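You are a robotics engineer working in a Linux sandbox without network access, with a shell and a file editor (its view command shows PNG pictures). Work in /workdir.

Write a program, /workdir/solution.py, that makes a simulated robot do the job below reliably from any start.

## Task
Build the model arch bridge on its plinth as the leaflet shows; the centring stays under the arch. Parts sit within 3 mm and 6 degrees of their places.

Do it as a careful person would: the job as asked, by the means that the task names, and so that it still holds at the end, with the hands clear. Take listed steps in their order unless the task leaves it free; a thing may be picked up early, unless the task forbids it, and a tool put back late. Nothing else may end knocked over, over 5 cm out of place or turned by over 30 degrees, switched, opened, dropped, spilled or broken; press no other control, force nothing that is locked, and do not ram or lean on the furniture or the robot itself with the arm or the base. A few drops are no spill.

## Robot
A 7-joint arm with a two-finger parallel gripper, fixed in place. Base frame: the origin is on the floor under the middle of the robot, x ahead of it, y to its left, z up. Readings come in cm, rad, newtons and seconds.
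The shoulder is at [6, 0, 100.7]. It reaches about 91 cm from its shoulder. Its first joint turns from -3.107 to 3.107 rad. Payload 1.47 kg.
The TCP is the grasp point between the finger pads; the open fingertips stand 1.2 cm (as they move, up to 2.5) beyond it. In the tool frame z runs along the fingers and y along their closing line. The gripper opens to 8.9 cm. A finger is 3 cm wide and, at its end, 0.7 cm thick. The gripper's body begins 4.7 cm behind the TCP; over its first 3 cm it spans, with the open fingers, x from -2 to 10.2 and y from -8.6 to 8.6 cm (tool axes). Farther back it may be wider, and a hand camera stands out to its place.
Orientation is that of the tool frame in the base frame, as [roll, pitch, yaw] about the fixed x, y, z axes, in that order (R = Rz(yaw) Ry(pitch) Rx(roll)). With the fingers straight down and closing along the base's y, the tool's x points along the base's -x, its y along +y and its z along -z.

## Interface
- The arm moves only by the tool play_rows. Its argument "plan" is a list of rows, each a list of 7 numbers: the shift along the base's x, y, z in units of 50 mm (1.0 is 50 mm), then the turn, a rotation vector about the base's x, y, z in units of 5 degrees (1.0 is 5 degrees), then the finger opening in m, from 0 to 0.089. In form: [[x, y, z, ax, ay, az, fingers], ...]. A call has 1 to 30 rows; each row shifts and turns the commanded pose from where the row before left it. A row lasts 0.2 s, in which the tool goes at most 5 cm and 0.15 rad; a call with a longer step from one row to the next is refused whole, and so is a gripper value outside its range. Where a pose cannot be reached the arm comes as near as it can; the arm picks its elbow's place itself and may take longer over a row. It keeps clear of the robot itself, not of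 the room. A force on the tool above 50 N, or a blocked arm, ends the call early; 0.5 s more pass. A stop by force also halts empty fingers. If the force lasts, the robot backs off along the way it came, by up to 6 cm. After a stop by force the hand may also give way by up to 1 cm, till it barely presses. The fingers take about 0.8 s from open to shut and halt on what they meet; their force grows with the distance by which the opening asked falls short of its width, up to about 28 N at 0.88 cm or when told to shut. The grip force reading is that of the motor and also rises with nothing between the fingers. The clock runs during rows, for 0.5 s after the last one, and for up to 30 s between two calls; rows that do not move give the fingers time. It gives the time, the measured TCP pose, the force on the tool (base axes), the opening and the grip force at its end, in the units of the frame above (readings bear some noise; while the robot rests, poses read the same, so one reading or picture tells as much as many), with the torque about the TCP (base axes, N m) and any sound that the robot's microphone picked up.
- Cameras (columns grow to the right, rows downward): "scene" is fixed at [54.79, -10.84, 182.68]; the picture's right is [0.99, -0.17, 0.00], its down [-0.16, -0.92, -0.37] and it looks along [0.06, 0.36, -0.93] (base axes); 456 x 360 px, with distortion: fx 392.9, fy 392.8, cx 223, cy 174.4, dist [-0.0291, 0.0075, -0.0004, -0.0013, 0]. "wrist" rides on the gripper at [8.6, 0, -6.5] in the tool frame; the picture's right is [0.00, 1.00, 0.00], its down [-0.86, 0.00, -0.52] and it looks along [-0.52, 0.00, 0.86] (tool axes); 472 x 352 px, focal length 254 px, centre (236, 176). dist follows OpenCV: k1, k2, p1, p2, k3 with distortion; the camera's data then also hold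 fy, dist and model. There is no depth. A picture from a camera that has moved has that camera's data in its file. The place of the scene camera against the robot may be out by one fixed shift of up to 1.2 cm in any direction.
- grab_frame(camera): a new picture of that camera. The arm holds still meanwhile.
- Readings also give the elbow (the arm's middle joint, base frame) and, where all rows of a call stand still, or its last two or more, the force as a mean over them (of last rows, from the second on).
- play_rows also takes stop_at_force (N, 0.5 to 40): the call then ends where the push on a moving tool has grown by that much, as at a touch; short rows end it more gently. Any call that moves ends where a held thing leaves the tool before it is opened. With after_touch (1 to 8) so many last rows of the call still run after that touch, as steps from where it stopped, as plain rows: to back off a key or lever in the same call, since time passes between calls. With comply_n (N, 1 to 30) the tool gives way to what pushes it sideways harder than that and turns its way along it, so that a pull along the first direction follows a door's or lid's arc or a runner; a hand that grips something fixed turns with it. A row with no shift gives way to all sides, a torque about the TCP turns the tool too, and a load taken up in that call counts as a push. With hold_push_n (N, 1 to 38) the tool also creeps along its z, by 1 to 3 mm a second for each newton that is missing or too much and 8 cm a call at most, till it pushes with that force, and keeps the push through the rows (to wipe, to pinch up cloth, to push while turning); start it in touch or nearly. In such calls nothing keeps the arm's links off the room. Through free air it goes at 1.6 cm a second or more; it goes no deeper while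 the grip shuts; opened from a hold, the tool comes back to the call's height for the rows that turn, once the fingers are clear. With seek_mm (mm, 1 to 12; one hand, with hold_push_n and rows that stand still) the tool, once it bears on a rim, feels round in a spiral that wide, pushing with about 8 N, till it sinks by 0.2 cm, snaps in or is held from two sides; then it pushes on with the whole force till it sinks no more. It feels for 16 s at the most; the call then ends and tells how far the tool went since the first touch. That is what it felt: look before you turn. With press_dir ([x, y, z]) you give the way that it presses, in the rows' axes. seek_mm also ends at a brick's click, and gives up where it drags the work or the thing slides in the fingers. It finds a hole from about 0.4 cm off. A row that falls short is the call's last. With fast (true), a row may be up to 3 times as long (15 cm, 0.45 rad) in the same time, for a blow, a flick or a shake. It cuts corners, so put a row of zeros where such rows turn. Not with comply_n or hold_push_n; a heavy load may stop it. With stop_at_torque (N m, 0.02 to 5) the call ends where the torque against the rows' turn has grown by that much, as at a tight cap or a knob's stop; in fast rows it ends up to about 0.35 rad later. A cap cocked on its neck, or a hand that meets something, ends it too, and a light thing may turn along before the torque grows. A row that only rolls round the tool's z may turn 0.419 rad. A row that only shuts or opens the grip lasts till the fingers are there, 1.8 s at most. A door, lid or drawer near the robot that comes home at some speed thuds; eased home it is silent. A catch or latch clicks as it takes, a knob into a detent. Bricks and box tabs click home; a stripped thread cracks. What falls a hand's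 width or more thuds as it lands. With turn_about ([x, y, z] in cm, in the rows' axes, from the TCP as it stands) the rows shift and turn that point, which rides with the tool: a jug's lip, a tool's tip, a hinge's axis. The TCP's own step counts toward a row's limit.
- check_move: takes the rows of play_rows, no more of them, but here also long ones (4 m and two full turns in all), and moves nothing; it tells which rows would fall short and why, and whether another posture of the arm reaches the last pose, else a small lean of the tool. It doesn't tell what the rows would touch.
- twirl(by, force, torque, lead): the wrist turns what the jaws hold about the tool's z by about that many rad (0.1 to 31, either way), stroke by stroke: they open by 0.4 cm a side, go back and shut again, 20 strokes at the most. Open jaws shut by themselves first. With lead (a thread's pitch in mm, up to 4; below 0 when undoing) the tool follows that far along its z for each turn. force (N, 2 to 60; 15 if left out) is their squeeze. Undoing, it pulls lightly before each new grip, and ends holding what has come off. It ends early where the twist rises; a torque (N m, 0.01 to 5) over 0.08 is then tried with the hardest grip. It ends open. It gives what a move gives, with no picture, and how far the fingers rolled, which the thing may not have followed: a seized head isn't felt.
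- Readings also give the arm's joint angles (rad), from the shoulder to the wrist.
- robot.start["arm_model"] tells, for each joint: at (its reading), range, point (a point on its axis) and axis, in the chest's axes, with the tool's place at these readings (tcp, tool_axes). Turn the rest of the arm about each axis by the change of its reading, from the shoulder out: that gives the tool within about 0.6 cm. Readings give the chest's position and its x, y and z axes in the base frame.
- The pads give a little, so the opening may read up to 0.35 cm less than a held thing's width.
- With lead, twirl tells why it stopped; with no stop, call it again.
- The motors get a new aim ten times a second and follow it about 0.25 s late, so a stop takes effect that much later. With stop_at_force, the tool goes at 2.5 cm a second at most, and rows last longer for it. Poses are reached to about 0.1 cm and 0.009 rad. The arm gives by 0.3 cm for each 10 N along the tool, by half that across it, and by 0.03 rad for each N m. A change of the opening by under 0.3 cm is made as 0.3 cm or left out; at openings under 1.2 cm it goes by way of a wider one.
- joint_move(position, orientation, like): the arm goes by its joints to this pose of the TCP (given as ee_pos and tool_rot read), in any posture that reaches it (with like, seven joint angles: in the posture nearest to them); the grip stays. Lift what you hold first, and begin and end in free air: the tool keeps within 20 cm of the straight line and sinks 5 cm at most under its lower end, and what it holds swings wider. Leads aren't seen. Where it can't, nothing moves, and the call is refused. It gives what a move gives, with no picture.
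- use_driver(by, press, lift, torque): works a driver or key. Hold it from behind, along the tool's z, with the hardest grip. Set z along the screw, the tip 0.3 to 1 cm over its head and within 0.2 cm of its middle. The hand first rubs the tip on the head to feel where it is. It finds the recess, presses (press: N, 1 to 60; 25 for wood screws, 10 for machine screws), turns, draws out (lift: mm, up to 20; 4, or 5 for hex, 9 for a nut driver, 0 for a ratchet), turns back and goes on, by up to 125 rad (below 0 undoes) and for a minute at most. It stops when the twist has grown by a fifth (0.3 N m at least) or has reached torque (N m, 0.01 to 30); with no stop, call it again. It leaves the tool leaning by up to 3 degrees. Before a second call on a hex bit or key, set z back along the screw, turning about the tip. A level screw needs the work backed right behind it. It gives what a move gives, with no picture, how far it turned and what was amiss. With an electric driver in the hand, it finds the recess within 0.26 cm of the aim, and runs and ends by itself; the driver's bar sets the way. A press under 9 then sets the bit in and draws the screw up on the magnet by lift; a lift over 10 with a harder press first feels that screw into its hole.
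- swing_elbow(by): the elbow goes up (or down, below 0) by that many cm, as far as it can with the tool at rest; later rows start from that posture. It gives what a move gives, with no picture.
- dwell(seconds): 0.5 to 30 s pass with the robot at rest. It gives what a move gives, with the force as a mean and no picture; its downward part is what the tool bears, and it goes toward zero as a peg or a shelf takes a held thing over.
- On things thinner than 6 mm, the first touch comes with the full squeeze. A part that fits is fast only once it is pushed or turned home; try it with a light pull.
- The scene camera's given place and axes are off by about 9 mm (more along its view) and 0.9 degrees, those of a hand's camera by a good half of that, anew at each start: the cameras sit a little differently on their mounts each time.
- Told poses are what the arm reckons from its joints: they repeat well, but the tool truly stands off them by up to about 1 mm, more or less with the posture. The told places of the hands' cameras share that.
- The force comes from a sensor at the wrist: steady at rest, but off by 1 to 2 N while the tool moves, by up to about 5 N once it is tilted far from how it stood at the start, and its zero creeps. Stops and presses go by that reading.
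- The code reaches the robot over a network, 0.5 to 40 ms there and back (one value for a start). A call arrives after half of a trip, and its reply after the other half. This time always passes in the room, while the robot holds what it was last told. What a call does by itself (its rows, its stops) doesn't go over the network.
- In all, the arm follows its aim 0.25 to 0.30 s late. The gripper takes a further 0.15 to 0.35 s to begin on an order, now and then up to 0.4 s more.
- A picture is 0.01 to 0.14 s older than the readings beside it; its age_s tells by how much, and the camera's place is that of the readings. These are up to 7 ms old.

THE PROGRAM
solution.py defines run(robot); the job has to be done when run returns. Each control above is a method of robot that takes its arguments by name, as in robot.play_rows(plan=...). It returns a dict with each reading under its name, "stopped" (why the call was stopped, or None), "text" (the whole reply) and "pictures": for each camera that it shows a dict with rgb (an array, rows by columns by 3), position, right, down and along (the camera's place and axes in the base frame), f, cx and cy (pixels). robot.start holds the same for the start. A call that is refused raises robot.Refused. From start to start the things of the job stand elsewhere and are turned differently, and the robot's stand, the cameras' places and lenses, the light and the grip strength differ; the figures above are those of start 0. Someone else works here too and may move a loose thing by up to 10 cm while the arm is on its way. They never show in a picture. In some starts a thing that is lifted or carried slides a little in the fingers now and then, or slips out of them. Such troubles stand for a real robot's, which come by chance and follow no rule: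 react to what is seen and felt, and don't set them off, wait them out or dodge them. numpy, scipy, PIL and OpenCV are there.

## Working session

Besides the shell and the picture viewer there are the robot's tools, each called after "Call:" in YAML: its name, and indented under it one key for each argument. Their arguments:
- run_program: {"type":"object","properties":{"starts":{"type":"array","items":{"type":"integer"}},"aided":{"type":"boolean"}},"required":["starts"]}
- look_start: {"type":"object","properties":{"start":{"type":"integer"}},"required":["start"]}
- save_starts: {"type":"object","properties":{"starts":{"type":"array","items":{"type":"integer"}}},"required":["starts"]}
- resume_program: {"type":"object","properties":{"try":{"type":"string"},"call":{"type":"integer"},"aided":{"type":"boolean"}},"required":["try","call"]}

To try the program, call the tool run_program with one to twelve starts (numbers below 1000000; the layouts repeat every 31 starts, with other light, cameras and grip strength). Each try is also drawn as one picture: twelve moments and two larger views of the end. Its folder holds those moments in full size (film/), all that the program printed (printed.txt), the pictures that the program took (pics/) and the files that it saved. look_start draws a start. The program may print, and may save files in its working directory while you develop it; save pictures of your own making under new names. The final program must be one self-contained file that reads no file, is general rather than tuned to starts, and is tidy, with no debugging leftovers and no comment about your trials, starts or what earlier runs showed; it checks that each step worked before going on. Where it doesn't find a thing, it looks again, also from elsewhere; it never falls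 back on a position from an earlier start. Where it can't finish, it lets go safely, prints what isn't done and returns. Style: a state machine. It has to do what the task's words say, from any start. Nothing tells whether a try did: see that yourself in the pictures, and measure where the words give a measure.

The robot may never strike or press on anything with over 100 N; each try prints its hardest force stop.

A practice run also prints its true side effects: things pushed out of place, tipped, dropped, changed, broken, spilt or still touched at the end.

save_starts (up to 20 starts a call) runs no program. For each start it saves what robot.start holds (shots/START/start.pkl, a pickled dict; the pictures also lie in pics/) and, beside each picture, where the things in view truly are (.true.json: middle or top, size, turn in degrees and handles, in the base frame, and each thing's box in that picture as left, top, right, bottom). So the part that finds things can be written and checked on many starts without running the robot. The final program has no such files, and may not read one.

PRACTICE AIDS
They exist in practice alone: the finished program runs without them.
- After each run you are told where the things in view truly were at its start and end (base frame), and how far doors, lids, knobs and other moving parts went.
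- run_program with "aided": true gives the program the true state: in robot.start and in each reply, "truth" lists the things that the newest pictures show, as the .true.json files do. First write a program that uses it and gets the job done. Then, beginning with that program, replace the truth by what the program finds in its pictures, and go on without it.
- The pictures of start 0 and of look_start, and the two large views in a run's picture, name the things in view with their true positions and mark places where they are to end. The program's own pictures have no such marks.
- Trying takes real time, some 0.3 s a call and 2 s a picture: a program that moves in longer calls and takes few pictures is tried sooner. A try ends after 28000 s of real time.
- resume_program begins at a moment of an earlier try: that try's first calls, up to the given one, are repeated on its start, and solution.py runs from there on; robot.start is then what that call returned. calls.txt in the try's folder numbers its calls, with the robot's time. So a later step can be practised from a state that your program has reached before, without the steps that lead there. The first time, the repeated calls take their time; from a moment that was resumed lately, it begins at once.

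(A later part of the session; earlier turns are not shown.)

```bash
cd /workdir; cat src/e_see* src/f_find* src/f_parts* src/g_room*
```

```text
# ---------------------------------------------------------------- measuring in the hand camera's pictures

CAMERA = pose((8.63, 0, -6.49), np.array([[0, 1, 0], [-0.8556, 0, -0.5177], [-0.5177, 0, 0.8556]]).T)
HUE_FIRST = np.float32([[0.5, 0.5, 0.5], [1.8, -1.8, 0], [0.7, 0.7, -1.4]]).T


def fingertip(opening):
    """How far the fingertips stand beyond the TCP; they swing on links."""
    return np.sqrt(5.5 ** 2 - (opening / 2 - 0.9) ** 2) - 3.0


@functools.lru_cache(maxsize=64)
def finger_solids(opening):
    tip, solids = fingertip(opening), []
    for side in (-1, 1):
        for x, (near, far), (back, front) in ((1.5, (0, 0.7), (4.5, 0)), (1.0, (0.5, 1.1), (4.5, 0.5)),
                                              (1.7, (0.3, 2.2), (6.5, 3.9)), (1.1, (0.5, 4.4), (9.5, 5.6))):
            solids.append(box((-x, x), (side * (opening / 2 + near), side * (opening / 2 + far)),
                              (tip - back, tip - front)))
    return solids


class Mount:
    """How the hand camera truly sits, as a correction to its told pose, and how well that is known."""

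    def __init__(self):
        self.correction = np.eye(4)
        self.certainty = np.diag(1 / np.repeat([0.5, 0.015], 3) ** 2)


class View:
    """One picture of the hand camera."""

    def __init__(self, picture, opening, mount):
        axes = np.array([picture["right"], picture["down"], picture["along"]], float).T
        self.told, self.mount = pose(picture["position"], turn(turn_vector(axes))), mount
        self.tool = self.told @ inverse(CAMERA)
        self.slack = np.zeros(6)
        self.focal, self.centre = picture["f"], np.array([picture["cx"] - 0.5, picture["cy"] - 0.5])
        self.colour = cv2.GaussianBlur(np.asarray(picture["rgb"], np.float32), (0, 0), 0.7)
        self.size = np.array(self.colour.shape[1::-1])
        self.slope_x, self.slope_y = cv2.Scharr(self.colour, -1, 1, 0) / 32, cv2.Scharr(self.colour, -1, 0, 1) / 32
        self.redness = np.log((self.colour[..., 0] + 8) / (self.colour[..., 1] + 8))
        self.fingers = Thing(plain("fingers", *finger_solids(opening)), self.tool)

    def edge_distances(self):
        """How far each pixel lies from an edge of each of eight directions, and lastly from any strong edge."""
        gx, gy = self.slope_x @ HUE_FIRST, self.slope_y @ HUE_FIRST
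        xx, xy, yy = (cv2.GaussianBlur(np.sum(a * b, 2), (0, 0), 0.8) for a, b in ((gx, gx), (gx, gy), (gy, gy)))
        angle, strength = np.arctan2(2 * xy, xx - yy) / 2, np.sqrt(np.hypot(xx - yy, 2 * xy))
        slopes = [(20 * strength * part).astype(np.int16) for part in (np.cos(angle), np.sin(angle))]
        maps = np.full((8,) + angle.shape, 99, np.float32)
        for least, handicap in ((3, 2.0), (7, 0.0)):
            edges = cv2.Canny(*slopes, 20 * least, 30 * least, L2gradient=True) > 0
            for k in range(8):
                along = edges & (np.abs(np.cos(angle - k * np.pi / 8)) < 0.3)
                maps[k] = np.minimum(maps[k], cv2.distanceTransform(np.uint8(~along), cv2.DIST_L2, 3) + handicap)
        return np.concatenate([maps, [cv2.distanceTransform(np.uint8(~edges), cv2.DIST_L2, 3)]])

    def uncovered(self, things):
        """A mask of the pixels that neither the fingers nor the things cover."""
        mask = np.zeros(self.redness.shape, np.uint8)
        mask[3:-3, 3:-3] = 1
        for thing in [self.fingers] + list(things):
            for solid in thing.shape.solids:
                outline = cv2.convexHull(self.project(apply(thing.at, solid.corners))[0].round().astype(np.int32))
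                cv2.fillConvexPoly(mask, outline, 0)
        return cv2.erode(mask, np.ones((5, 5), np.uint8))

    @property
    def camera(self):
        return nudged(self.told @ self.mount.correction, self.slack)

    @property
    def hand(self):
        """The tool's pose as the things in the picture place it."""
        return self.camera @ inverse(CAMERA @ self.mount.correction)

    def project(self, points):
        """Pixels and depths."""
        local = apply(inverse(self.camera), points)
        return local[..., :2] / np.maximum(local[..., 2:], 0.5) * self.focal + self.centre, local[..., 2]

    def shows(self, points, others=()):
        """Whether the points lie in the picture, hidden neither by the fingers nor by the other things."""
        pixels, depths = self.project(points)
        eye = self.camera[:3, 3]
        shown = (depths > 3) & np.all((pixels > 4) & (pixels < self.size - 5), axis=-1)
        for other, margin in [(self.fingers, 0.15)] + [(other, 0.05) for other in others]:
            shown[shown] = ~other.hides(eye, points[shown], margin)
        return shown

    @staticmethod
    def read(image, pixels):
        flat = pixels.reshape(len(pixels), -1, 2).astype(np.float32)
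        values = cv2.remap(image, flat, None, cv2.INTER_CUBIC, borderMode=cv2.BORDER_REPLICATE)
        return values.reshape(pixels.shape[:-1] + image.shape[2:])


class Marks:
    """Points on the edges of a thing that one view should show, each matched with the nearest edge that it does."""

    def __init__(self, thing, view, others, reach):
        shape, eye = thing.shape, view.camera[:3, 3]
        scale = view.focal / norm(thing.middle - eye)
        local, along, edge = shape.samples(5 / scale)
        points = apply(thing.at, local)
        towards = unit(apply(inverse(thing.at), eye) - local)
        wide_a = np.sum(shape.normal_a[edge] * towards, 1) * shape.width_a[edge] * scale
        wide_b = np.sum(shape.normal_b[edge] * towards, 1) * shape.width_b[edge] * scale
        sliver = ((wide_a > 0) & (wide_a < 2.5)) | ((wide_b > 0) & (wide_b < 2.5))
        pixels = view.project(points)[0]
        tangents = view.project(points + 0.01 * along @ thing.at[:3, :3].T)[0] - pixels
        keep = (np.maximum(wide_a, wide_b) > 0) & ~(sliver & (np.minimum(wide_a, wide_b) > 0))
        keep &= (norm(tangents) > 0.003 * scale) & ~thing.hides(eye, points, -0.03)
        keep[keep] = view.shows(points[keep], [other for other in others if other is not thing])
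        self.thing, self.view, self.local, self.pixels = thing, view, local[keep], pixels[keep]
        self.shares = (np.where(np.minimum(wide_a, wide_b) <= 0, 1, 0.5) * shape.weights[edge])[keep]
        tangents = unit(tangents[keep])
        self.normals = tangents[:, ::-1] * [1, -1]
        self.offsets, self.contrast = self.search(tangents, reach) if keep.any() else (np.zeros(0), np.zeros(0))
        self.weights = np.clip((self.contrast - 1.5) / 8, 0, 1) * np.where(sliver[keep], 0.3, 1)

    def search(self, tangents, reach):
        """How far along its normal each point finds an edge of the right direction, and that edge's contrast."""
        step = 0.5 if reach < 5 else 1.0
        offsets = np.arange(-reach - step, reach + 1.5 * step, step)
        grid = (self.pixels[:, None, None] + offsets[:, None, None] * self.normals[:, None, None]
                + np.array([-2.0, 0, 2.0])[:, None] * tangents[:, None, None])
        gx, gy = View.read(self.view.slope_x, grid).mean(2), View.read(self.view.slope_y, grid).mean(2)
        across = norm(gx * self.normals[:, None, :1] + gy * self.normals[:, None, 1:])
        along = norm(gx * tangents[:, None, :1] + gy * tangents[:, None, 1:])
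        before, peak, after = across[:, :-2], across[:, 1:-1], across[:, 2:]
        contrast = np.maximum(peak - 1.5 * along[:, 1:-1], 0) * (peak >= before) * (peak > after)
        rows = np.arange(len(peak))
        best = np.argmax(np.minimum(contrast, 25) * np.exp(-0.7 * (offsets[1:-1] / reach) ** 2), 1)
        before, peak, after = before[rows, best], peak[rows, best], after[rows, best]
        fine = np.clip(0.5 * (before - after) / np.minimum(before - 2 * peak + after, -1e-6), -0.5, 0.5)
        return offsets[1:-1][best] + step * fine, contrast[rows, best]

    def linearised(self):
        """The misses in pixels, and how they grow as the thing or the camera is nudged."""
        camera, points = self.view.camera, apply(self.thing.at, self.local)
        pixels, depths = self.view.project(points)
        slant = np.sum(self.normals * (pixels - self.view.centre), 1)
        rate = np.c_[self.normals * self.view.focal, -slant] / depths[:, None] @ camera[:3, :3].T
        misses = np.sum((pixels - self.pixels) * self.normals, 1) - self.offsets
        return (misses, np.c_[rate, np.cross(points - self.thing.at[:3, 3], rate)],
                -np.c_[rate, np.cross(points - camera[:3, 3], rate)])


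EDGE_NOISE = 0.7              # pixels, allowing for neighbouring marks that err alike
ARM_NOISE = np.repeat([0.04, 0.0015], 3)
FIXED = (1e-5, 1e-6)


def fit(things, views, others=(), reaches=(5, 3, 2, 1.5), spread=(2.0, 0.5), axes=np.eye(3), slack=None,
        calibrate=False):
    """Moves the things till their edges lie on those in the views.

    `spread` is how far (cm, rad) each is expected to be from where it starts, along and about `axes`.  With
    `slack` the single views may be out by that much, and with `calibrate` the camera's mount is fitted too.
    """
    mount, count = views[0].mount, 6 * len(things)
    first, first_mount, first_slack = [t.at for t in things], mount.correction, [view.slack for view in views]
    scaled = block_diag(axes, axes) / np.repeat(spread, 6 // len(spread))
    prior = block_diag(*[scaled @ scaled.T] * len(things), mount.certainty if calibrate else 1e12 * np.eye(6),
                       *[1e12 * np.eye(6) if slack is None else np.diag(slack ** -2.0)] * len(views))
    for reach in reaches:
        marks = [(i, k, Marks(thing, view, list(things) + list(others), reach))
                 for i, thing in enumerate(things) for k, view in enumerate(views)]
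        for softness in (reach, reach / 2, max(reach / 4, 0.4)):
            drift = np.concatenate([difference(a, thing.at) for a, thing in zip(first, things)]
                                   + [difference(np.eye(4), inverse(first_mount) @ mount.correction)]
                                   + [view.slack - a for a, view in zip(first_slack, views)])
            matrix, pull = prior.copy(), -prior @ drift
            for i, k, m in marks:
                misses, by_thing, by_camera = m.linearised()
                by_mount = (by_camera.reshape(-1, 2, 3) @ m.view.camera[:3, :3]).reshape(-1, 6)
                rates = np.c_[by_thing, by_mount, by_camera]
                weights = m.weights / (1 + (misses / softness) ** 2) / EDGE_NOISE ** 2
                at = np.r_[6 * i:6 * i + 6, count:count + 6, count + 6 + 6 * k:count + 12 + 6 * k]
                matrix[np.ix_(at, at)] += rates.T @ (rates * weights[:, None])
                pull[at] -= rates.T @ (weights * misses)
            steps = np.linalg.solve(matrix, pull).reshape(-1, 6)
            for thing, step in zip(things, steps):
                thing.at = nudged(thing.at, step)
            if calibrate:
                mount.correction = mount.correction @ nudged(np.eye(4), steps[len(things)])
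            for view, step in zip(views, steps[len(things) + 1:]):
                view.slack = view.slack + step


def agreement(thing, views, others=()):
    """The share of the thing's edges and colour that the views bear out, and how many marks that rests on."""
    found = total = count = 0.0
    core, coloured = apply(thing.at, thing.shape.core), [1.0]
    for view in views:
        shown = core[view.shows(core, [other for other in others if other is not thing])]
        columns, rows = view.project(shown)[0].round().astype(int).T
        coloured.extend(within(view.redness[rows, columns], thing.shape.redness))
        marks = Marks(thing, view, others, 2.0)
        found += marks.shares @ (np.clip((marks.contrast - 1) / 2.5, 0, 1) * np.exp(-(marks.offsets / 1.2) ** 2))
        total, count = total + marks.shares.sum(), count + len(marks.shares)
    return found / max(total, 1.0) * min(np.mean(coloured) + 0.1, 1.0), count


# ---------------------------------------------------------------- finding the board

def board_template():
    """Points in the site frame, with the weight that green and that blue has at each."""
    rows = []
    for x in np.arange(-37.5, 38, 3):
        for y in np.arange(-20.5, 15, 2.9):
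            on_board = BOARD_X[0] < x < BOARD_X[1] and BOARD_Y[0] < y < BOARD_Y[1]
            if abs(x) < 15 and abs(y) < 4.5:
                rows.append((x, y, RAIL, -1.5, 0))
            elif not (abs(x) < 17 and -16 < y < 6):
                rows.append((x, y, 0, 1 if on_board else -1, 0))
    for x in np.arange(-8.25, 9, 1.5):
        for y in (-5.8, -4.2, -3.0, -1.5, 1.5, 3.0, 4.2, 5.8):
            water = abs(x) < WATER_X and WATER_Y[0] < abs(y) < WATER_Y[1]
            rows.append((x, y, RAIL, 0, 3 if water else -1.5))
    return np.array(rows)


def guess_site(pictures, shoulder):
    """Where the green board with the blue river on its plinth fits the pictures best, and how well (0 to 1)."""
    template, random = board_template(), np.random.default_rng(0)
    cameras, seeds = [], []
    for picture in pictures:
        lens = np.array([[picture["f"], 0, picture["cx"]], [0, picture["f"], picture["cy"]], [0, 0, 1]])
        image = cv2.undistort(np.asarray(picture["rgb"]), lens, np.array(picture.get("dist", np.zeros(5)), float))
        red, green, blue = np.log(cv2.GaussianBlur(image.astype(np.float32), (0, 0), 1) + 12).transpose(2, 0, 1)
        is_blue = np.clip((blue - red - 0.15) / 0.1, 0, 1) * np.clip((blue - green + 0.1) / 0.1, 0, 1)
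        is_green = np.clip((green - red - 0.03) / 0.1, 0, 1) * np.clip((green - blue) / 0.05, 0, 1) * (1 - is_blue)
        maps = cv2.GaussianBlur(np.dstack([is_green, is_blue]), (0, 0), 1.5)
        maps[[0, -1]] = maps[:, [0, -1]] = 0
        matrix = lens @ np.array([picture["right"], picture["down"], picture["along"]])
        cameras.append((maps, matrix, np.asarray(picture["position"])))
        chance = (is_green + 10 * is_blue + 1e-6).ravel().astype(float)
        rows, columns = np.divmod(random.choice(len(chance), 6000, p=chance / chance.sum()), image.shape[1])
        rays = np.c_[columns, rows, np.ones(len(rows))] @ np.linalg.inv(matrix).T
        drop = shoulder[2] + random.uniform(-40, 0, len(rays)) - picture["position"][2]
        places = picture["position"] + rays * (drop / np.minimum(rays[:, 2], -1e-3))[:, None]
        away = np.arctan2(places[:, 1] - shoulder[1], places[:, 0] - shoulder[0])
        seeds.append(np.c_[places, away - np.pi / 2 + random.uniform(-1.2, 1.2, len(rays))])
    guesses = np.vstack(seeds)
    guesses = guesses[norm(guesses[:, :3] - shoulder) < 110]
    if not len(guesses):
        return np.eye(4), 0.0
    for spread in 4 * 0.75 ** np.arange(14):
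        points = template[:, :3] @ about_z(guesses[:, 3]).transpose(0, 2, 1) + guesses[:, None, :3]
        scores = np.zeros(len(guesses))
        for maps, matrix, eye in cameras:
            pixels = (points - eye) @ matrix.T
            at = np.clip(pixels[..., :2] / np.maximum(pixels[..., 2:], 1), 0, np.array(maps.shape[1::-1]) - 1)
            scores += np.sum(maps[at[..., 1].astype(int), at[..., 0].astype(int)] * template[:, 3:], axis=(1, 2))
        best = guesses[np.argsort(-scores)[:60]]
        parents = np.repeat(best, 30, 0)
        noise = random.normal(size=(len(parents), 5)) * spread
        guesses = np.vstack([best, parents + noise[:, :4] * [0.6, 0.6, 0.3, 0.025]
                             + noise[:, 4:] * np.c_[unit(parents[:, :3] - cameras[-1][2]), np.zeros(len(parents))]])
    full = np.maximum(template[:, 3:], 0).sum() * len(cameras)
    return pose(best[0, :3], about_z(best[0, 3])), scores.max() / full



# ---------------------------------------------------------------- finding the parts

SURE = 0.64                   # the agreement from which a part counts as seen


def same_place(a, b, tolerance=0.3):
    """Whether two things of one shape take up the same room."""
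    ours, theirs = apply(a.at, a.shape.corners), apply(b.at, b.shape.corners)
    return norm(ours[:, None] - theirs).min(1).max() < tolerance


class Ground:
    """A map of the heights on which a part may lie, in the site frame."""
    CORNER, CELLS, STEP = np.array([-56.0, -26.0]), np.array([448, 240]), 0.25

    def __init__(self, site, things):
        grid = self.CORNER + self.STEP * (np.moveaxis(np.indices(self.CELLS), 0, -1) + 0.5)
        self.heights = np.full(self.CELLS, -99.0)
        for thing in things:
            at = inverse(site) @ thing.at
            for solid in thing.shape.solids:
                corners = apply(at, solid.corners)[:, :2]
                under = np.all(within(grid, (corners.min(0), corners.max(0))), axis=-1)
                normals = solid.normals @ at[:3, :3].T
                rise = np.where(np.abs(normals[:, 2]) < 1e-6, 1e-6, normals[:, 2])
                cuts = -(grid[under] @ normals[:, :2].T + solid.offsets - normals @ at[:3, 3]) / rise
                top, bottom = cuts[:, rise > 0].min(1), cuts[:, rise < 0].max(1)
                self.heights[under] = np.maximum(self.heights[under], np.where(top > bottom, top, -99))
        self.heights = cv2.erode(self.heights, np.ones((3, 3), np.uint8))

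    def height(self, points):
        cells = np.clip(((points[..., :2] - self.CORNER) / self.STEP).astype(int), 0, self.CELLS - 1)
        return self.heights[cells[..., 0], cells[..., 1]]

    def lay(self, shape, middles, rotations):
        """The poses at which the shape, with its middle over these places, comes to bear."""
        local = np.vstack([shape.corners, shape.samples(shape.radius / 2)[0]]) - shape.middle
        points = local @ rotations.transpose(0, 2, 1)
        points[..., :2] += middles[:, None, :2]
        places = np.c_[middles[:, :2], np.max(self.height(points) - points[..., 2], axis=1)]
        return poses(places - rotations @ shape.middle, rotations)


def likeness(shape, guesses, views, masks, blur):
    """For each guessed pose, how well edges (to within `blur` cm) and colour in the views bear it out."""
    local, along, edge = shape.samples(0.5)
    shares = np.cumsum(shape.weights[edge])
    pick = np.searchsorted(shares, (np.arange(count := min(int(12 * shape.radius), 60)) + 0.5) / count * shares[-1])
    local, along, edge = np.float32(local[pick]), np.float32(along[pick]), edge[pick]
    points = np.vstack([local, np.float32(shape.core)])
    found, total, coloured, shown = np.zeros((4, len(guesses)))
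    for view, mask in zip(views, masks):
        pixels, depths = view.project(guesses[:, :3, 3] + guesses[:, :3, :3] @ shape.middle)
        rows = np.flatnonzero((depths > shape.radius) & np.all(within(pixels, (0, view.size)), axis=1))
        seen = np.float32(inverse(view.camera) @ guesses[rows])
        x, y, z = ((seen[:, k, :3] @ points.T) + seen[:, k, 3:] for k in range(3))
        x, y = x / z, y / z
        at = (np.clip(y * view.focal + view.centre[1] + 0.5, 0, view.size[1] - 1).astype(np.int32) * view.size[0]
              + np.clip(x * view.focal + view.centre[0] + 0.5, 0, view.size[0] - 1).astype(np.int32))
        n, free = len(local), mask.ravel()[at]
        coloured[rows] += np.sum(free[:, n:] * within(view.redness.ravel()[at[:, n:]], shape.redness), 1)
        shown[rows] += free[:, n:].sum(1)
        eyes = -np.einsum("nij,ni->nj", seen[:, :3, :3], seen[:, :3, 3])
        a, b = (eyes @ np.float32(m[edge].T) > np.sum(m[edge] * local, 1) for m in (shape.normal_a, shape.normal_b))
        weights = free[:, :n] * ((a | b) - np.float32(0.5) * (a & b))
        dx, dy, dz = (seen[:, k, :3] @ along.T for k in range(3))
        way = (np.arctan2(dy - y[:, :n] * dz, dx - x[:, :n] * dz) * (8 / np.pi) + 8.5).astype(np.int32) % 8
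        gaps = view.edge_distances.ravel()[way * mask.size + at[:, :n]] * z[:, :n] / (view.focal * blur)
        found[rows] += np.sum(weights / (1 + gaps * gaps), 1)
        total[rows] += weights.sum(1)
    return found / (total + 0.25 * len(local)) * (coloured / (shown + 1)) ** 2


def leaders(scores, groups, each):
    """The indices of the best `each` of every group, the best first."""
    order = np.lexsort((-scores, groups))
    order = order[np.arange(len(order)) - np.searchsorted(groups[order], groups[order]) < each]
    return order[np.argsort(-scores[order])]


def guess_poses(shape, views, masks, site, ground, places, random):
    """Likely poses of the shape with its middle near the places, by a search that narrows round the best."""
    rests = shape.resting_turns()
    rests = np.concatenate([rests, [np.eye(3)] * 3])

    def fresh(around, spread, count):
        leans = random.normal(size=(count, 3)) * random.choice([0, 0, 0.3], size=(count, 1))
        turns = turn(leans) @ about_z(random.uniform(0, 2 * np.pi, count)) @ random.choice(rests, count)
        return random.choice(around, count) + spread * random.normal(size=(count, 3)), turns

    middles, rotations = fresh(places, 0.3, int(np.clip(len(places) * 4 * shape.radius, 4000, 25000)))
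    for step, kept in enumerate((400, 300, 250, 200, 150, 120, 100, 80, 60, 60)):
        blur = 0.45 * shape.radius ** 0.4 * 0.85 ** step
        guesses = site @ ground.lay(shape, middles, rotations)
        scores = np.concatenate([likeness(shape, guesses[k:k + 2000], views, masks, blur)
                                 for k in range(0, len(guesses), 2000)])
        facing = np.argmax(np.c_[rotations[:, 2], -rotations[:, 2]], 1)
        groups = np.c_[np.round(middles[:, :2] / 3), facing, np.abs(rotations[:, 0, :2]).argmax(1)] @ [1e4, 100, 2, 1]
        best, winners = leaders(scores, groups, 3)[:kept], guesses[leaders(scores, groups, 1)[:16]]
        parents = np.repeat(best, 8)
        noise = random.normal(size=(len(parents), 6)) * blur * random.uniform(0.2, 1, (len(parents), 1))
        noise[:, 3:5] *= random.integers(2, size=(len(parents), 1))
        noise[:, 3:] *= 1.3 / shape.radius
        new_middles, new_rotations = fresh(middles[best[:kept // 4]], shape.radius / 6, 5000 if step < 3 else 1)
        middles = np.vstack([middles[best], middles[parents] + noise[:, :3], new_middles])
        rotations = np.vstack([rotations[best], turn(noise[:, 3:]) @ rotations[parents], new_rotations])
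    return winners


def overlap(a, b):
    """How deep either thing's edges lie inside the other."""
    return -min(one.distance(apply(other.at, np.vstack([other.shape.samples(0.8)[0], other.shape.core]))).min()
                for one, other in ((a, b), (b, a)))


def find_parts(shape, count, views, site, fixtures, known, region, seed=0):
    """Up to `count` things of that shape, other than the known ones, with their middles in the region (x, y)."""
    ground, masks = Ground(site, fixtures + known), [view.uncovered(known) for view in views]
    places = np.array([(x, y, 0.0) for x in np.arange(*region[0]) for y in np.arange(*region[1])])
    places[:, 2] = ground.height(places) + (0.5 if shape is ROADWAY else 1.3)
    votes = np.zeros((2, len(places)))
    for view, mask in zip(views, masks):
        pixels, depths = view.project(apply(site, places))
        columns, rows = np.clip(pixels, 0, view.size - 1).astype(int).T
        near_edge = view.edge_distances[-1, rows, columns] * depths / view.focal < 2.4
        votes += mask[rows, columns] * [within(view.redness[rows, columns], shape.redness) & near_edge, depths > 0]
    places = places[(votes[0] > 0.7 * votes[1]) & (votes[1] > 1) & (LEAFLET.solids[0].distance(places * [1, 1, 0]) > 1)]
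    rivals, found = [], []
    if len(places):
        for guess in guess_poses(shape, views, masks, site, ground, places, np.random.default_rng(seed)):
            thing = Thing(shape, guess)
            showing = [view for view in views if view.shows(apply(guess, shape.core), known).mean() > 0.4]
            if len(showing) > 1 and not any(same_place(thing, rival) for _, rival in rivals):
                fit([thing], showing, known, reaches=(3, 2, 1.5), spread=(0.5, 0.2))
                rivals.append((agreement(thing, showing, known)[0], thing))
    log("rivals", shape.name, len(places), [round(r[0], 2) for r in sorted(rivals, key=lambda r: -r[0])][:8])
    for score, thing in sorted(rivals, key=lambda rival: -rival[0]):
        if score > SURE and len(found) < count and all(overlap(thing, other) < 0.4 for other in fixtures + known + found):
            found.append(thing)
    return found

# ---------------------------------------------------------------- keeping clear

OPEN = 8.9
BODY = [Solid([(x * a, y * b, z) for a, b, z in ((2.3, 5.0, -4.6), (3.7, 4.9, -15)) for x in (-1, 1) for y in (-1, 1)]),
        Solid([(x, y, z) for x, z in ((9.5, -6.3), (7.2, -7.5), (8.4, -9.8), (10.8, -8.6)) for y in (-1.3, 1.3)]),
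        Solid([(x, y, z) for x, z in ((7.6, -8.3), (3.2, -11.0), (3.6, -12.3), (8.3, -9.4)) for y in (-0.6, 0.6)]),
        box((-5.7, -3.0), (-2, 2), (-11.7, -8.0)),
        box((-3.7, 3.7), (-5.0, 5.0), (-18, -15))]


def hand_solids(opening, held=None):
    """The hand's solids in the tool frame, each with the gap to keep; `held` is a Thing posed in that frame."""
    fingers = finger_solids(opening)
    solids = [(s, 0.0 if i % 4 < 3 else 0.2) for i, s in enumerate(fingers)] + [(s, 0.3) for s in BODY]
    if held is not None:
        solids += [(Solid(apply(held.at, s.corners)), 0.0) for s in held.shape.solids]
    return solids


def clearance(tools, solids, obstacles, enough=3.0):
    """For each tool pose, the least room between the tool's solids and the obstacles, up to `enough`."""
    tools = np.reshape(tools, (-1, 4, 4))
    room = np.full(len(tools), enough)
    middles, radii = np.array([s.middle for s, _ in solids]), np.array([s.radius + gap for s, gap in solids])
    for thing in obstacles:
        local = inverse(thing.at) @ tools
        axes, places = local[:, :3, :3], local[:, :3, 3]
        centres = middles @ axes.transpose(0, 2, 1) + places[:, None]
        for fixed in thing.shape.solids:
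            near = fixed.distance(centres) - radii < room[:, None]
            for k in np.flatnonzero(near.any(0)):
                (solid, gap), rows = solids[k], np.flatnonzero(near[:, k] & (room > -0.5))
                ours = solid.corners @ axes[rows].transpose(0, 2, 1) + places[rows, None]
                theirs = (fixed.corners - places[rows, None]) @ axes[rows]
                apart = np.maximum(((ours @ fixed.normals.T).min(1) + fixed.offsets).max(1),
                                   ((theirs @ solid.normals.T).min(1) + solid.offsets).max(1))
                room[rows] = np.minimum(room[rows], apart - gap)
    return room


def arm_clearance(kinematics, postures, obstacles):
    """For each posture, the least room between the obstacles and the links from the elbow to the flange."""
    tools, elbows, wrists = kinematics.forward(postures)
    axis = [tools[:, :3, 3] - back * tools[:, :3, 2] for back in (20, 25)]
    centres = np.stack([elbows + part * (wrists - elbows) for part in (0, 0.3, 0.55, 0.8, 1)] + axis, 1)
    radii = np.array([7.5, 7.5, 7.5, 7.5, 7.0, 4.6, 5.0])
    return np.min([(thing.distance(centres) - radii).min(1) for thing in obstacles], axis=0, initial=99.0)
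```

```bash
cd /workdir; cat src/h_arm* src/i_grips* src/j_bench*
```

```text
# ---------------------------------------------------------------- moving the arm

class Trouble(Exception):
    """A step has not worked."""


class Arm:
    """The robot's controls, with the commanded pose kept in `aim`."""

    def __init__(self, robot):
        self.robot, self.kinematics, self.mount = robot, Kinematics(robot.start), Mount()
        self.reading, self.opening = robot.start, OPEN
        self.aim = self.measured
        self.held = self.last_picture = None

    @property
    def measured(self):
        return pose(self.reading["ee_pos"], Rotation.from_euler("xyz", self.reading["tool_rot"]).as_matrix())

    @property
    def joints(self):
        return np.array(self.reading["joint angles"], float)

    @property
    def width(self):
        return self.reading["grip_width"]

    @property
    def force(self):
        return np.array(self.reading["ft_force"], float)

    @property
    def moment(self):
        return np.array(self.reading["moment"], float)

    def note(self, reply, aim):
        """Takes in a reply; true if the move has come to its aim."""
        self.reading = reply
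        miss = difference(self.measured, aim)
        arrived = not reply["stopped"] and norm(miss[:3]) < 0.35 and norm(miss[3:]) < 0.03
        self.aim = aim if arrived else self.measured
        if not arrived: log("  not arrived", reply["stopped"], miss)
        return arrived

    def slide(self, goal, speed=8.0, touch=None):
        """Goes straight to the pose at that many cm a second, or till the push has grown by `touch` N."""
        step = difference(self.aim, goal)
        count = int(min(max(norm(step[:3]) / (0.2 * speed), norm(step[3:]) / 0.1), 29)) + 1
        row = [float(v) for v in np.r_[step[:3] / 5, step[3:] / (5 * DEG)] / count] + [self.opening / 100]
        guard = {} if touch is None else {"stop_at_force": touch}
        return self.note(self.robot.play_rows(plan=[row] * count, **guard), goal)

    def set_fingers(self, *openings):
        """Goes through the openings, the last of which is kept."""
        self.opening = float(min(openings[-1], OPEN))
        plan = [[0.0] * 6 + [float(min(opening, OPEN)) / 100] for opening in openings]
        self.note(self.robot.play_rows(plan=plan + plan[-1:]), self.aim)

    def rest(self):
        self.note(self.robot.dwell(seconds=0.5), self.aim)

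    def picture(self):
        self.rest()
        self.last_picture = self.robot.grab_frame(camera="wrist")["pictures"]["wrist"]
        view = View(self.last_picture, self.width, self.mount)
        log("picture", view)
        return view

    def path_room(self, first, last, obstacles, wanted):
        """How much more room than wanted the path by the joints has; less is asked for near its ends."""
        part = np.linspace(0, 1, int(np.abs(last - first).max() / 0.025) + 4)
        postures = first + part[:, None] * (last - first)
        tools = self.kinematics.forward(postures)[0]
        places = tools[:, :3, 3]
        line = unit(places[-1] - places[0])
        nearest = places[0] + np.clip((places - places[0]) @ line, 0, norm(places[-1] - places[0]))[:, None] * line
        if norm(places - nearest).max() > 16 or places[:, 2].min() < places[[0, -1], 2].min() - 3.5:
            return -9.0
        room = np.minimum(clearance(tools, hand_solids(self.width, self.held), obstacles),
                          arm_clearance(self.kinematics, postures, obstacles))
        gone = np.r_[0, np.cumsum(norm(np.diff(places, axis=0)) + 10 * norm(np.diff(tools[:, :3, 0], axis=0)))]
        asked = np.minimum(room[0] - 0.1 + 0.1 * gone, room[-1] - 0.1 + 0.1 * (gone[-1] - gone))
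        return np.min(room - np.minimum(asked, wanted))

    def routes(self, goal, posture):
        """Ways to the goal as lists of (pose, posture), the low and short ones first."""
        here, joints = self.aim, self.joints
        yield [(goal, posture)]
        low = min(here[2, 3], goal[2, 3])
        for inwards in (0.0, 0.15, 0.3):
            for height in low + np.array([3, 6, 9, 12, 16, 20, 26, 32]):
                ends = []
                for end, near in ((here, joints), (goal, posture)):
                    rise = max(height - end[2, 3], 0)
                    shift = Z * rise + inwards * (self.kinematics.shoulder - end[:3, 3]) * [1, 1, 0]
                    angles, strain = self.kinematics.best(shifted(end, shift), near, 2.0)
                    ends.append([(shifted(end, shift), angles[0])] if norm(shift) > 1 and strain[0] < np.inf else [])
                for vias in (ends[0], ends[1], ends[0] + ends[1] if all(ends) else []):
                    if vias:
                        yield vias + [(goal, posture)]

    def travel(self, goal, obstacles, like=None):
        """Goes by the joints to the pose, round the obstacles, ending in a posture like the one given."""
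        postures, strain = self.kinematics.best(goal, self.joints) if like is None else self.kinematics.best(goal, like, 3.0)
        if strain[0] == np.inf:
            raise Trouble("a pose is out of reach")
        for route in self.routes(goal, postures[0]):
            stops = [self.joints] + [angles for _, angles in route]
            if all(self.path_room(a, b, obstacles, 1.5) >= 0 for a, b in zip(stops, stops[1:])):
                break
        else:
            raise Trouble("no free way for the arm")
        for stop, angles in route:
            try:
                reply = self.robot.joint_move(
                    position=[float(v) for v in stop[:3, 3]], like=[float(v) for v in angles],
                    orientation=[float(v) for v in Rotation.from_matrix(stop[:3, :3]).as_euler("xyz")])
            except self.robot.Refused as refusal:
                raise Trouble(f"the arm refused a move ({refusal})")
            if not self.note(reply, stop) and reply["stopped"]:
                raise Trouble(f"the arm was stopped ({reply['stopped']})")

    def look(self, target, distance, yaw, tilt, obstacles):
        """A picture of the target from the free viewpoint that comes nearest to the wish."""
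        wishes = np.array([(a, b, c, d) for a in np.arange(-180, 180, 20) * DEG for b in np.arange(-45, 46, 15) * DEG
                           for c in (-0.35, 0, 0.35) for d in (1, 1.2, 1.5) if -35 * DEG < tilt + b < 65 * DEG])
        axes = about_z(yaw + wishes[:, 0]) @ about_y(-tilt - wishes[:, 1]) @ hand_turn(0)
        rays = np.einsum("nij,nj->ni", axes @ CAMERA[:3, :3], unit(np.outer(wishes[:, 2], X) - 0.1 * Y + Z))
        eyes = target - distance * wishes[:, 3:] * rays
        tools = poses(eyes - axes @ CAMERA[:3, 3], axes)
        postures, strain = self.kinematics.best(tools, self.joints)
        wish = hand_turn(yaw, tilt) @ CAMERA[:3, :3] @ unit(Z - 0.1 * Y)
        cost = (3 * norm(rays - wish) + 0.4 * np.abs(wishes[:, 0]) + np.abs(wishes[:, 2]) + 2 * wishes[:, 3]
                + 0.5 * strain + 0.05 * np.abs(postures - self.joints).max(1))
        cost[clearance(tools, hand_solids(self.width, self.held), obstacles) < 2.5] = np.inf
        cost[arm_clearance(self.kinematics, postures, obstacles) < 2.5] = np.inf
        for thing in obstacles:
            if thing.distance(target) > 1:
                cost += 2 * thing.hides(target, eyes)
        for k in np.argsort(cost)[:6]:
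            if cost[k] < np.inf:
                try:
                    self.travel(tools[k], obstacles)
                    return self.picture()
                except Trouble:
                    continue
        raise Trouble("no viewpoint can be reached")



# ---------------------------------------------------------------- choosing grips

SINK = 0.35                   # how much the pads give, both together
SPARES = (1.8, 1.0)           # how much wider than a part the fingers open
STAND_OFF = 5.0               # the way in and out along the fingers
PAD = np.array([(x, 0, -z) for x in np.arange(-1.25, 1.3, 0.5) for z in np.arange(0.25, 3.3, 0.5)])


class Grips:
    """Ways to hold a part: tool poses in its frame, with the width gripped, the middle of the contact and a cost."""

    def __init__(self, tools, widths, contacts, kinds, costs):
        self.tools, self.widths, self.contacts, self.kinds, self.costs = tools, widths, contacts, kinds, costs

    def columns(self):
        return self.tools, self.widths, self.contacts, self.kinds, self.costs

    def __getitem__(self, rows):
        return Grips(*(column[rows] for column in self.columns()))


def grips_across(shape, closing, width, through, penalty, least_area=3.2):
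    """The grips that close along an axis, on faces `width` apart and evenly about the point `through`."""
    side = unit(np.cross(closing, Z if abs(closing[2]) < 0.9 else Y))
    angles = np.arange(36) * 10 * DEG
    axes = turn(np.outer(angles, closing)) @ np.array([side, closing, np.cross(side, closing)]).T
    step, reach = (0.35, 2.8) if shape.radius < 4 else (0.6, 6.6)
    offsets = np.array([(x, 0, z) for x in np.arange(-reach, reach + 0.1, step) for z in np.arange(-reach, 3.1, step)])
    kinds = np.repeat(np.arange(len(axes)), len(offsets))
    tips = (through + offsets @ axes.transpose(0, 2, 1)).reshape(-1, 3)
    pads = tips[:, None] + PAD @ axes[kinds].transpose(0, 2, 1)
    bearing = np.min([np.clip(0.5 - shape.distance(pads + way * (width / 2 - 0.2) * closing) / 0.4, 0, 1)
                      for way in (-1, 1)], axis=0)
    areas, centres = 0.25 * bearing.sum(1), bearing @ PAD / (bearing.sum(1)[:, None] + 1e-9)
    rows = np.flatnonzero((areas > least_area) & (np.abs(centres[:, 0]) < 0.7) & (centres[:, 2] < -0.6))
    axes, tips, kinds = axes[kinds[rows]], tips[rows], kinds[rows]
    tools = poses(tips - fingertip(width - SINK) * axes[:, :, 2], axes)
    contacts = tips + np.einsum("nij,nj->ni", axes, centres[rows])
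    costs = penalty + 2.5 * np.maximum(1 - areas[rows] / 7, 0) + 0.3 * np.abs(centres[rows, 0])
    both = Grips(np.concatenate([tools, tools @ pose(rotation=about_z(np.pi))]), np.full(2 * len(rows), width),
                 np.tile(contacts, (2, 1)), np.r_[kinds, kinds + 36], np.tile(costs, 2))
    room = np.min([clearance(both.tools @ pose(-back * Z), hand_solids(width + SPARES[1]), [Thing(shape, np.eye(4))])
                   for back in (-0.3, 2, 4)], axis=0)
    return both[room > 0.15]


@functools.lru_cache(maxsize=None)
def grips_for(shape):
    """All grips on a shape; those across its front and back come cheapest."""
    pairs = [(Y, 2 * HALF, shape.middle, 0.0)]
    size = np.ptp(shape.corners, axis=0)
    if shape is PIER:
        column = shape.solids[0]
        depth = np.ptp(column.corners[:, 0])
        pairs.append((X, depth, column.middle + 2 * Z, 0.2))
        for corner in (np.array([depth, 2 * HALF, 0]), np.array([depth, -2 * HALF, 0])):
            pairs.append((unit(corner), norm(corner), column.middle + 2 * Z, 3.0, 0.9))
    else:
        pairs.append((Z, size[2], shape.middle, 0.5, 1.0 if shape is ROADWAY else 3.2))
    if shape in (STONE, KEYSTONE):
        pairs.append((X, size[0], shape.middle, 2.0, 1.5))
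    sets = [grips_across(shape, *pair) for pair in pairs]
    for k, grips in enumerate(sets):
        grips.kinds += 100 * k
    grips = Grips(*map(np.concatenate, zip(*(grips.columns() for grips in sets))))
    if shape is ROADWAY:
        grips.costs += 3.0 * ~shows_a_hole(grips.tools)
    return grips


def shows_a_hole(tools):
    """Whether the hand camera looks steeply down on one of the roadway's holes in these grips."""
    cameras = tools @ CAMERA
    rays = unit(np.array([[-PEG_X, 0, 0.7], [PEG_X, 0, 0.7]]) - cameras[:, None, :3, 3])
    return np.any((np.sum(rays * cameras[:, None, :3, 2], 2) > np.cos(27 * DEG)) & (rays[..., 2] < -0.8), axis=1)


def access(kinematics, shape, at, grips, obstacles, least=0.15):
    """The cost (inf if it can't be done) of taking or leaving a part at a pose by each grip, and the opening for it.

    The shut hand goes straight up and down, the open one along its fingers.  `at` may be one pose for each grip.
    """
    tools = at @ grips.tools
    levers = np.einsum("...ij,...j->...i", at[..., :2, :3], grips.contacts - shape.balance)
    tilts = np.arccos(np.clip(-tools[:, 2, 2], -1, 1))
    costs = np.where(tilts < 82 * DEG, tilts ** 2 + shape.volume * norm(levers) / 700, np.inf) + grips.costs / 2
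    openings = grips.widths.copy()

    def room_along(rows, opening, steps):
        room = np.ones(len(rows))
        for step in steps:
            left = room > least
            room[left] = np.minimum(room[left], clearance(step(tools[rows[left]]), hand_solids(opening), obstacles, 1.0))
        return np.where(room > least, 4 * np.maximum(0.65 - room, 0) ** 2 + 0.3 * (1 - room), np.inf)

    rising = [functools.partial(shifted, shift=rise * Z) for rise in (0, 1, 3)]
    backing = [lambda t, back=back: t @ pose(-back * Z) for back in (0, 1.5, 3, STAND_OFF)]
    for width in np.unique(grips.widths):
        rows = np.flatnonzero((grips.widths == width) & (costs < np.inf))
        costs[rows] += room_along(rows, width - SINK, rising)
        rows = rows[costs[rows] < np.inf]
        options = [room_along(rows, width + spare, backing) + 0.8 * k for k, spare in enumerate(SPARES)]
        costs[rows] += np.min(options, axis=0)
        openings[rows] += np.take(SPARES, np.argmin(options, axis=0))
    for step in (rising[0], rising[-1], backing[-1]):
        rows = np.flatnonzero(costs < np.inf)
        postures, strains = kinematics.best(step(tools[rows]))
        costs[rows] += np.where(arm_clearance(kinematics, postures, obstacles) > 0.8, strains / 5, np.inf)
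    return costs, openings


# ---------------------------------------------------------------- keeping track of the parts

PLINTH_VIEWS = [(0, 0, 29, -10, 0), (0, 0, 29, -60, 30), (0, 0, 29, -90, -15), (0, 0, 29, -170, -10), (0, 0, 29, 120, 40)]
SIDE_VIEWS = [(-29, 0, 36, -170, 0), (29, 0, 34, -160, 0), (29, 0, 38, -90, 0), (29, 0, 36, -20, 15),
              (-29, 0, 34, -20, 5), (-29, 0, 38, -90, 0)]
EVERYWHERE = ((-48, 48), (-21, 28))
PIER_SET_IN = 0.3             # a pier is set down this far short of the end of the pocket, and then slid there


class Bench:
    """Where the site and the parts are."""

    def __init__(self, arm):
        self.arm, self.site, self.parts = arm, np.eye(4), []

    def fixed(self, *shapes):
        return [Thing(shape, self.site) for shape in shapes or (BOARD, DESK_TOP, PLINTH, LEAFLET)]

    def missing(self):
        counts = {shape: count - sum(part.shape is shape for part in self.parts) for shape, count in KIT.items()}
        return {shape: count for shape, count in counts.items() if count}

    def obstacles(self, but=None):
        unseen = self.fixed(UNSEEN) if sum(self.missing().values()) > (self.arm.held is not None) else []
        return self.fixed() + self.fixed(DESK_THINGS) + unseen + [part for part in self.parts if part is not but]

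    def part_in(self, slot):
        """The part that sits well in the slot, if any."""
        for part in self.parts:
            if part.shape is slot.shape and np.all(np.less(slot.miss(self.site, part), (0.24, 4 * DEG))):
                return part
        return None

    def built(self):
        return [part for part in map(self.part_in, SLOTS) if part]

    def fitted(self, slot, target):
        """The pose to let a part down to, given the parts that are there."""
        along = self.site[:3, 0]
        if slot.shape is PIER:
            return shifted(target, -PIER_SET_IN * target[:3, 0])
        piers = [part for part in self.built() if part.shape is PIER]
        if slot.shape is ROADWAY:
            left, right = (apply(pier.at, (PEG_X - PIER_X, 0, PIER_TOP)) for pier in piers)
            way = unit(right - left) * np.sign(target[:3, 0] @ along)
            return pose((left + right) / 2, turn(np.cross(target[:3, 0], way)) @ target[:3, :3])
        between = np.mean([pier.at[:3, 3] for pier in piers], axis=0) - self.site[:3, 3]
        outwards = np.sign((target[:3, 3] - self.site[:3, 3]) @ along) * (slot.shape is STONE)
        return shifted(target, (between @ along + 0.04 * outwards) * along)

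    def look(self, x, y, distance, yaw, tilt, z=1.0, obstacles=None):
        """A picture of a place of the site frame, with the camera on the side `yaw` (degrees) if it can be."""
        heading = np.arctan2(self.site[1, 0], self.site[0, 0])
        return self.arm.look(apply(self.site, (x, y, z)), distance, heading + yaw * DEG, tilt * DEG,
                             obstacles or self.obstacles())

    def find_site(self, scene_picture, side):
        """Finds the plinth, and from its looks how the hand camera sits; gives the pictures taken."""
        shoulder, mount = self.arm.kinematics.shoulder, self.arm.mount
        self.site, score = guess_site([scene_picture], shoulder)
        if score < 0.15:
            raise Trouble("the scene camera doesn't show the board")
        views = [self.look(0, -2, 46, side, 0, obstacles=self.fixed(UNSURE))]
        guess, score = guess_site([self.arm.last_picture], shoulder)
        plinth = Thing(PLINTH, guess)
        fit([plinth], views, reaches=(10, 7, 5, 3, 2), spread=(2, 2, 2, 0.01, 0.01, 0.1))
        log("overview", score, agreement(plinth, views))
        if agreement(plinth, views)[0] < 0.6:
            raise Trouble("the hand camera doesn't show the plinth")
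        self.site = plinth.at
        views += [self.look(*wish) for wish in PLINTH_VIEWS]
        ray, results = unit(self.site[:3, 3] - views[0].camera[:3, 3]), []
        for depth in (0, -1.2, 1.2, -2.4, 2.4, -3.6, 3.6):
            plinth.at, mount.correction = shifted(self.site, depth * ray), np.eye(4)
            for view in views:
                view.slack = np.zeros(6)
            fit([plinth], views, reaches=(12, 9, 6, 4, 3, 2, 1.5), slack=ARM_NOISE, calibrate=True)
            results.append((agreement(plinth, views)[0], plinth.at, mount.correction, [view.slack for view in views]))
        score, self.site, mount.correction, slacks = max(results, key=lambda result: result[0])
        log("site", [round(r[0], 2) for r in results], self.site[:3, 3], difference(np.eye(4), mount.correction))
        if score < 0.65:
            raise Trouble("the pictures of the plinth don't agree")
        for view, slack in zip(views, slacks):
            view.slack = slack
        return views

    def showing(self, part, views, share=0.4):
        others = [other for other in self.parts if other is not part] + self.fixed(LEAFLET)
        return [view for view in views if view.shows(apply(part.at, part.shape.core), others).mean() > share]

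    def refit(self, part, views, spread=(0.3, 0.06), reaches=(6, 4, 2.5, 1.5)):
        """The part as the views show it, and how well they do (None if they show too little of it)."""
        seen, views = Thing(part.shape, part.at), self.showing(part, views)
        others = [other for other in self.parts if other is not part] + self.fixed(PLINTH, LEAFLET)
        if not views:
            return seen, None
        fit([seen], views, others, reaches=reaches, spread=spread)
        score, marks = agreement(seen, views, others)
        return seen, score if marks > 25 else None

    def update(self, views):
        """Measures the parts that the views show, and forgets those that aren't where they were."""
        for part in list(self.parts):
            seen, score = self.refit(part, views)
            log("  refit", part.shape.name, score, difference(part.at, seen.at))
            if score is not None and score < 0.45:
                self.parts.remove(part)
            elif score is not None and len(self.showing(part, views)) > 1:
                part.at = seen.at

    def find_missing(self, views, region, seed):
        for shape, count in self.missing().items():
            for part in find_parts(shape, count, views, self.site, self.fixed(), self.parts, region, seed):
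                x, y, _ = apply(inverse(self.site), part.middle)
                rivals = [part] + find_parts(shape, 1, views, self.site, self.fixed(), self.parts,
                                             ((x - 2, x + 2.1), (y - 2, y + 2.1)), seed + 1)
                self.parts.append(max(rivals, key=lambda r: agreement(r, self.showing(r, views), self.parts)[0]))
                log("found", self.parts[-1])

    def steady(self, view, held=None, slack=2 * ARM_NOISE):
        """Corrects the view's pose by what it shows of the plinth and of the parts on it."""
        landmarks = self.fixed(PLINTH) + [Thing(part.shape, part.at) for part in self.built()]
        others = [part for part in self.parts if part not in self.built()]
        others += [Thing(held.shape, view.hand @ held.at)] if held else []
        fit(landmarks, [view], others, reaches=(4, 2.5, 1.5), spread=FIXED, slack=slack)
        log("  steady", view.slack, [round(agreement(t, [view], landmarks + others)[0], 2) for t in landmarks])

    def measure_held(self, view):
        """Finds how the held part sits in the fingers, where it can only slide and turn between the pads."""
        held, rivals = self.arm.held, []
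        for slide in ((0, 0, 0), (0, 0.6, 0), (0.6, 0, 0), (-0.6, 0, 0), (0, 1.2, 0), (0, 0, 0.2), (0, 0, -0.2)):
            part = Thing(held.shape, view.hand @ pose((slide[0], 0, slide[1]), about_y(slide[2])) @ held.at)
            fit([part], [view], reaches=(10, 6, 4, 2.5, 1.5), spread=(0.5, 0.1, 0.5, 0.01, 0.15, 0.01),
                axes=view.hand[:3, :3])
            rivals.append((agreement(part, [view])[0], inverse(view.hand) @ part.at))
            if rivals[-1][0] > 0.78:
                break
        score, at = max(rivals, key=lambda rival: rival[0])
        log("  held", [round(r[0], 2) for r in rivals], difference(held.at, at))
        if score < 0.45:
            raise Trouble(f"the {held.shape.name} isn't seen in the fingers")
        held.at = at
```

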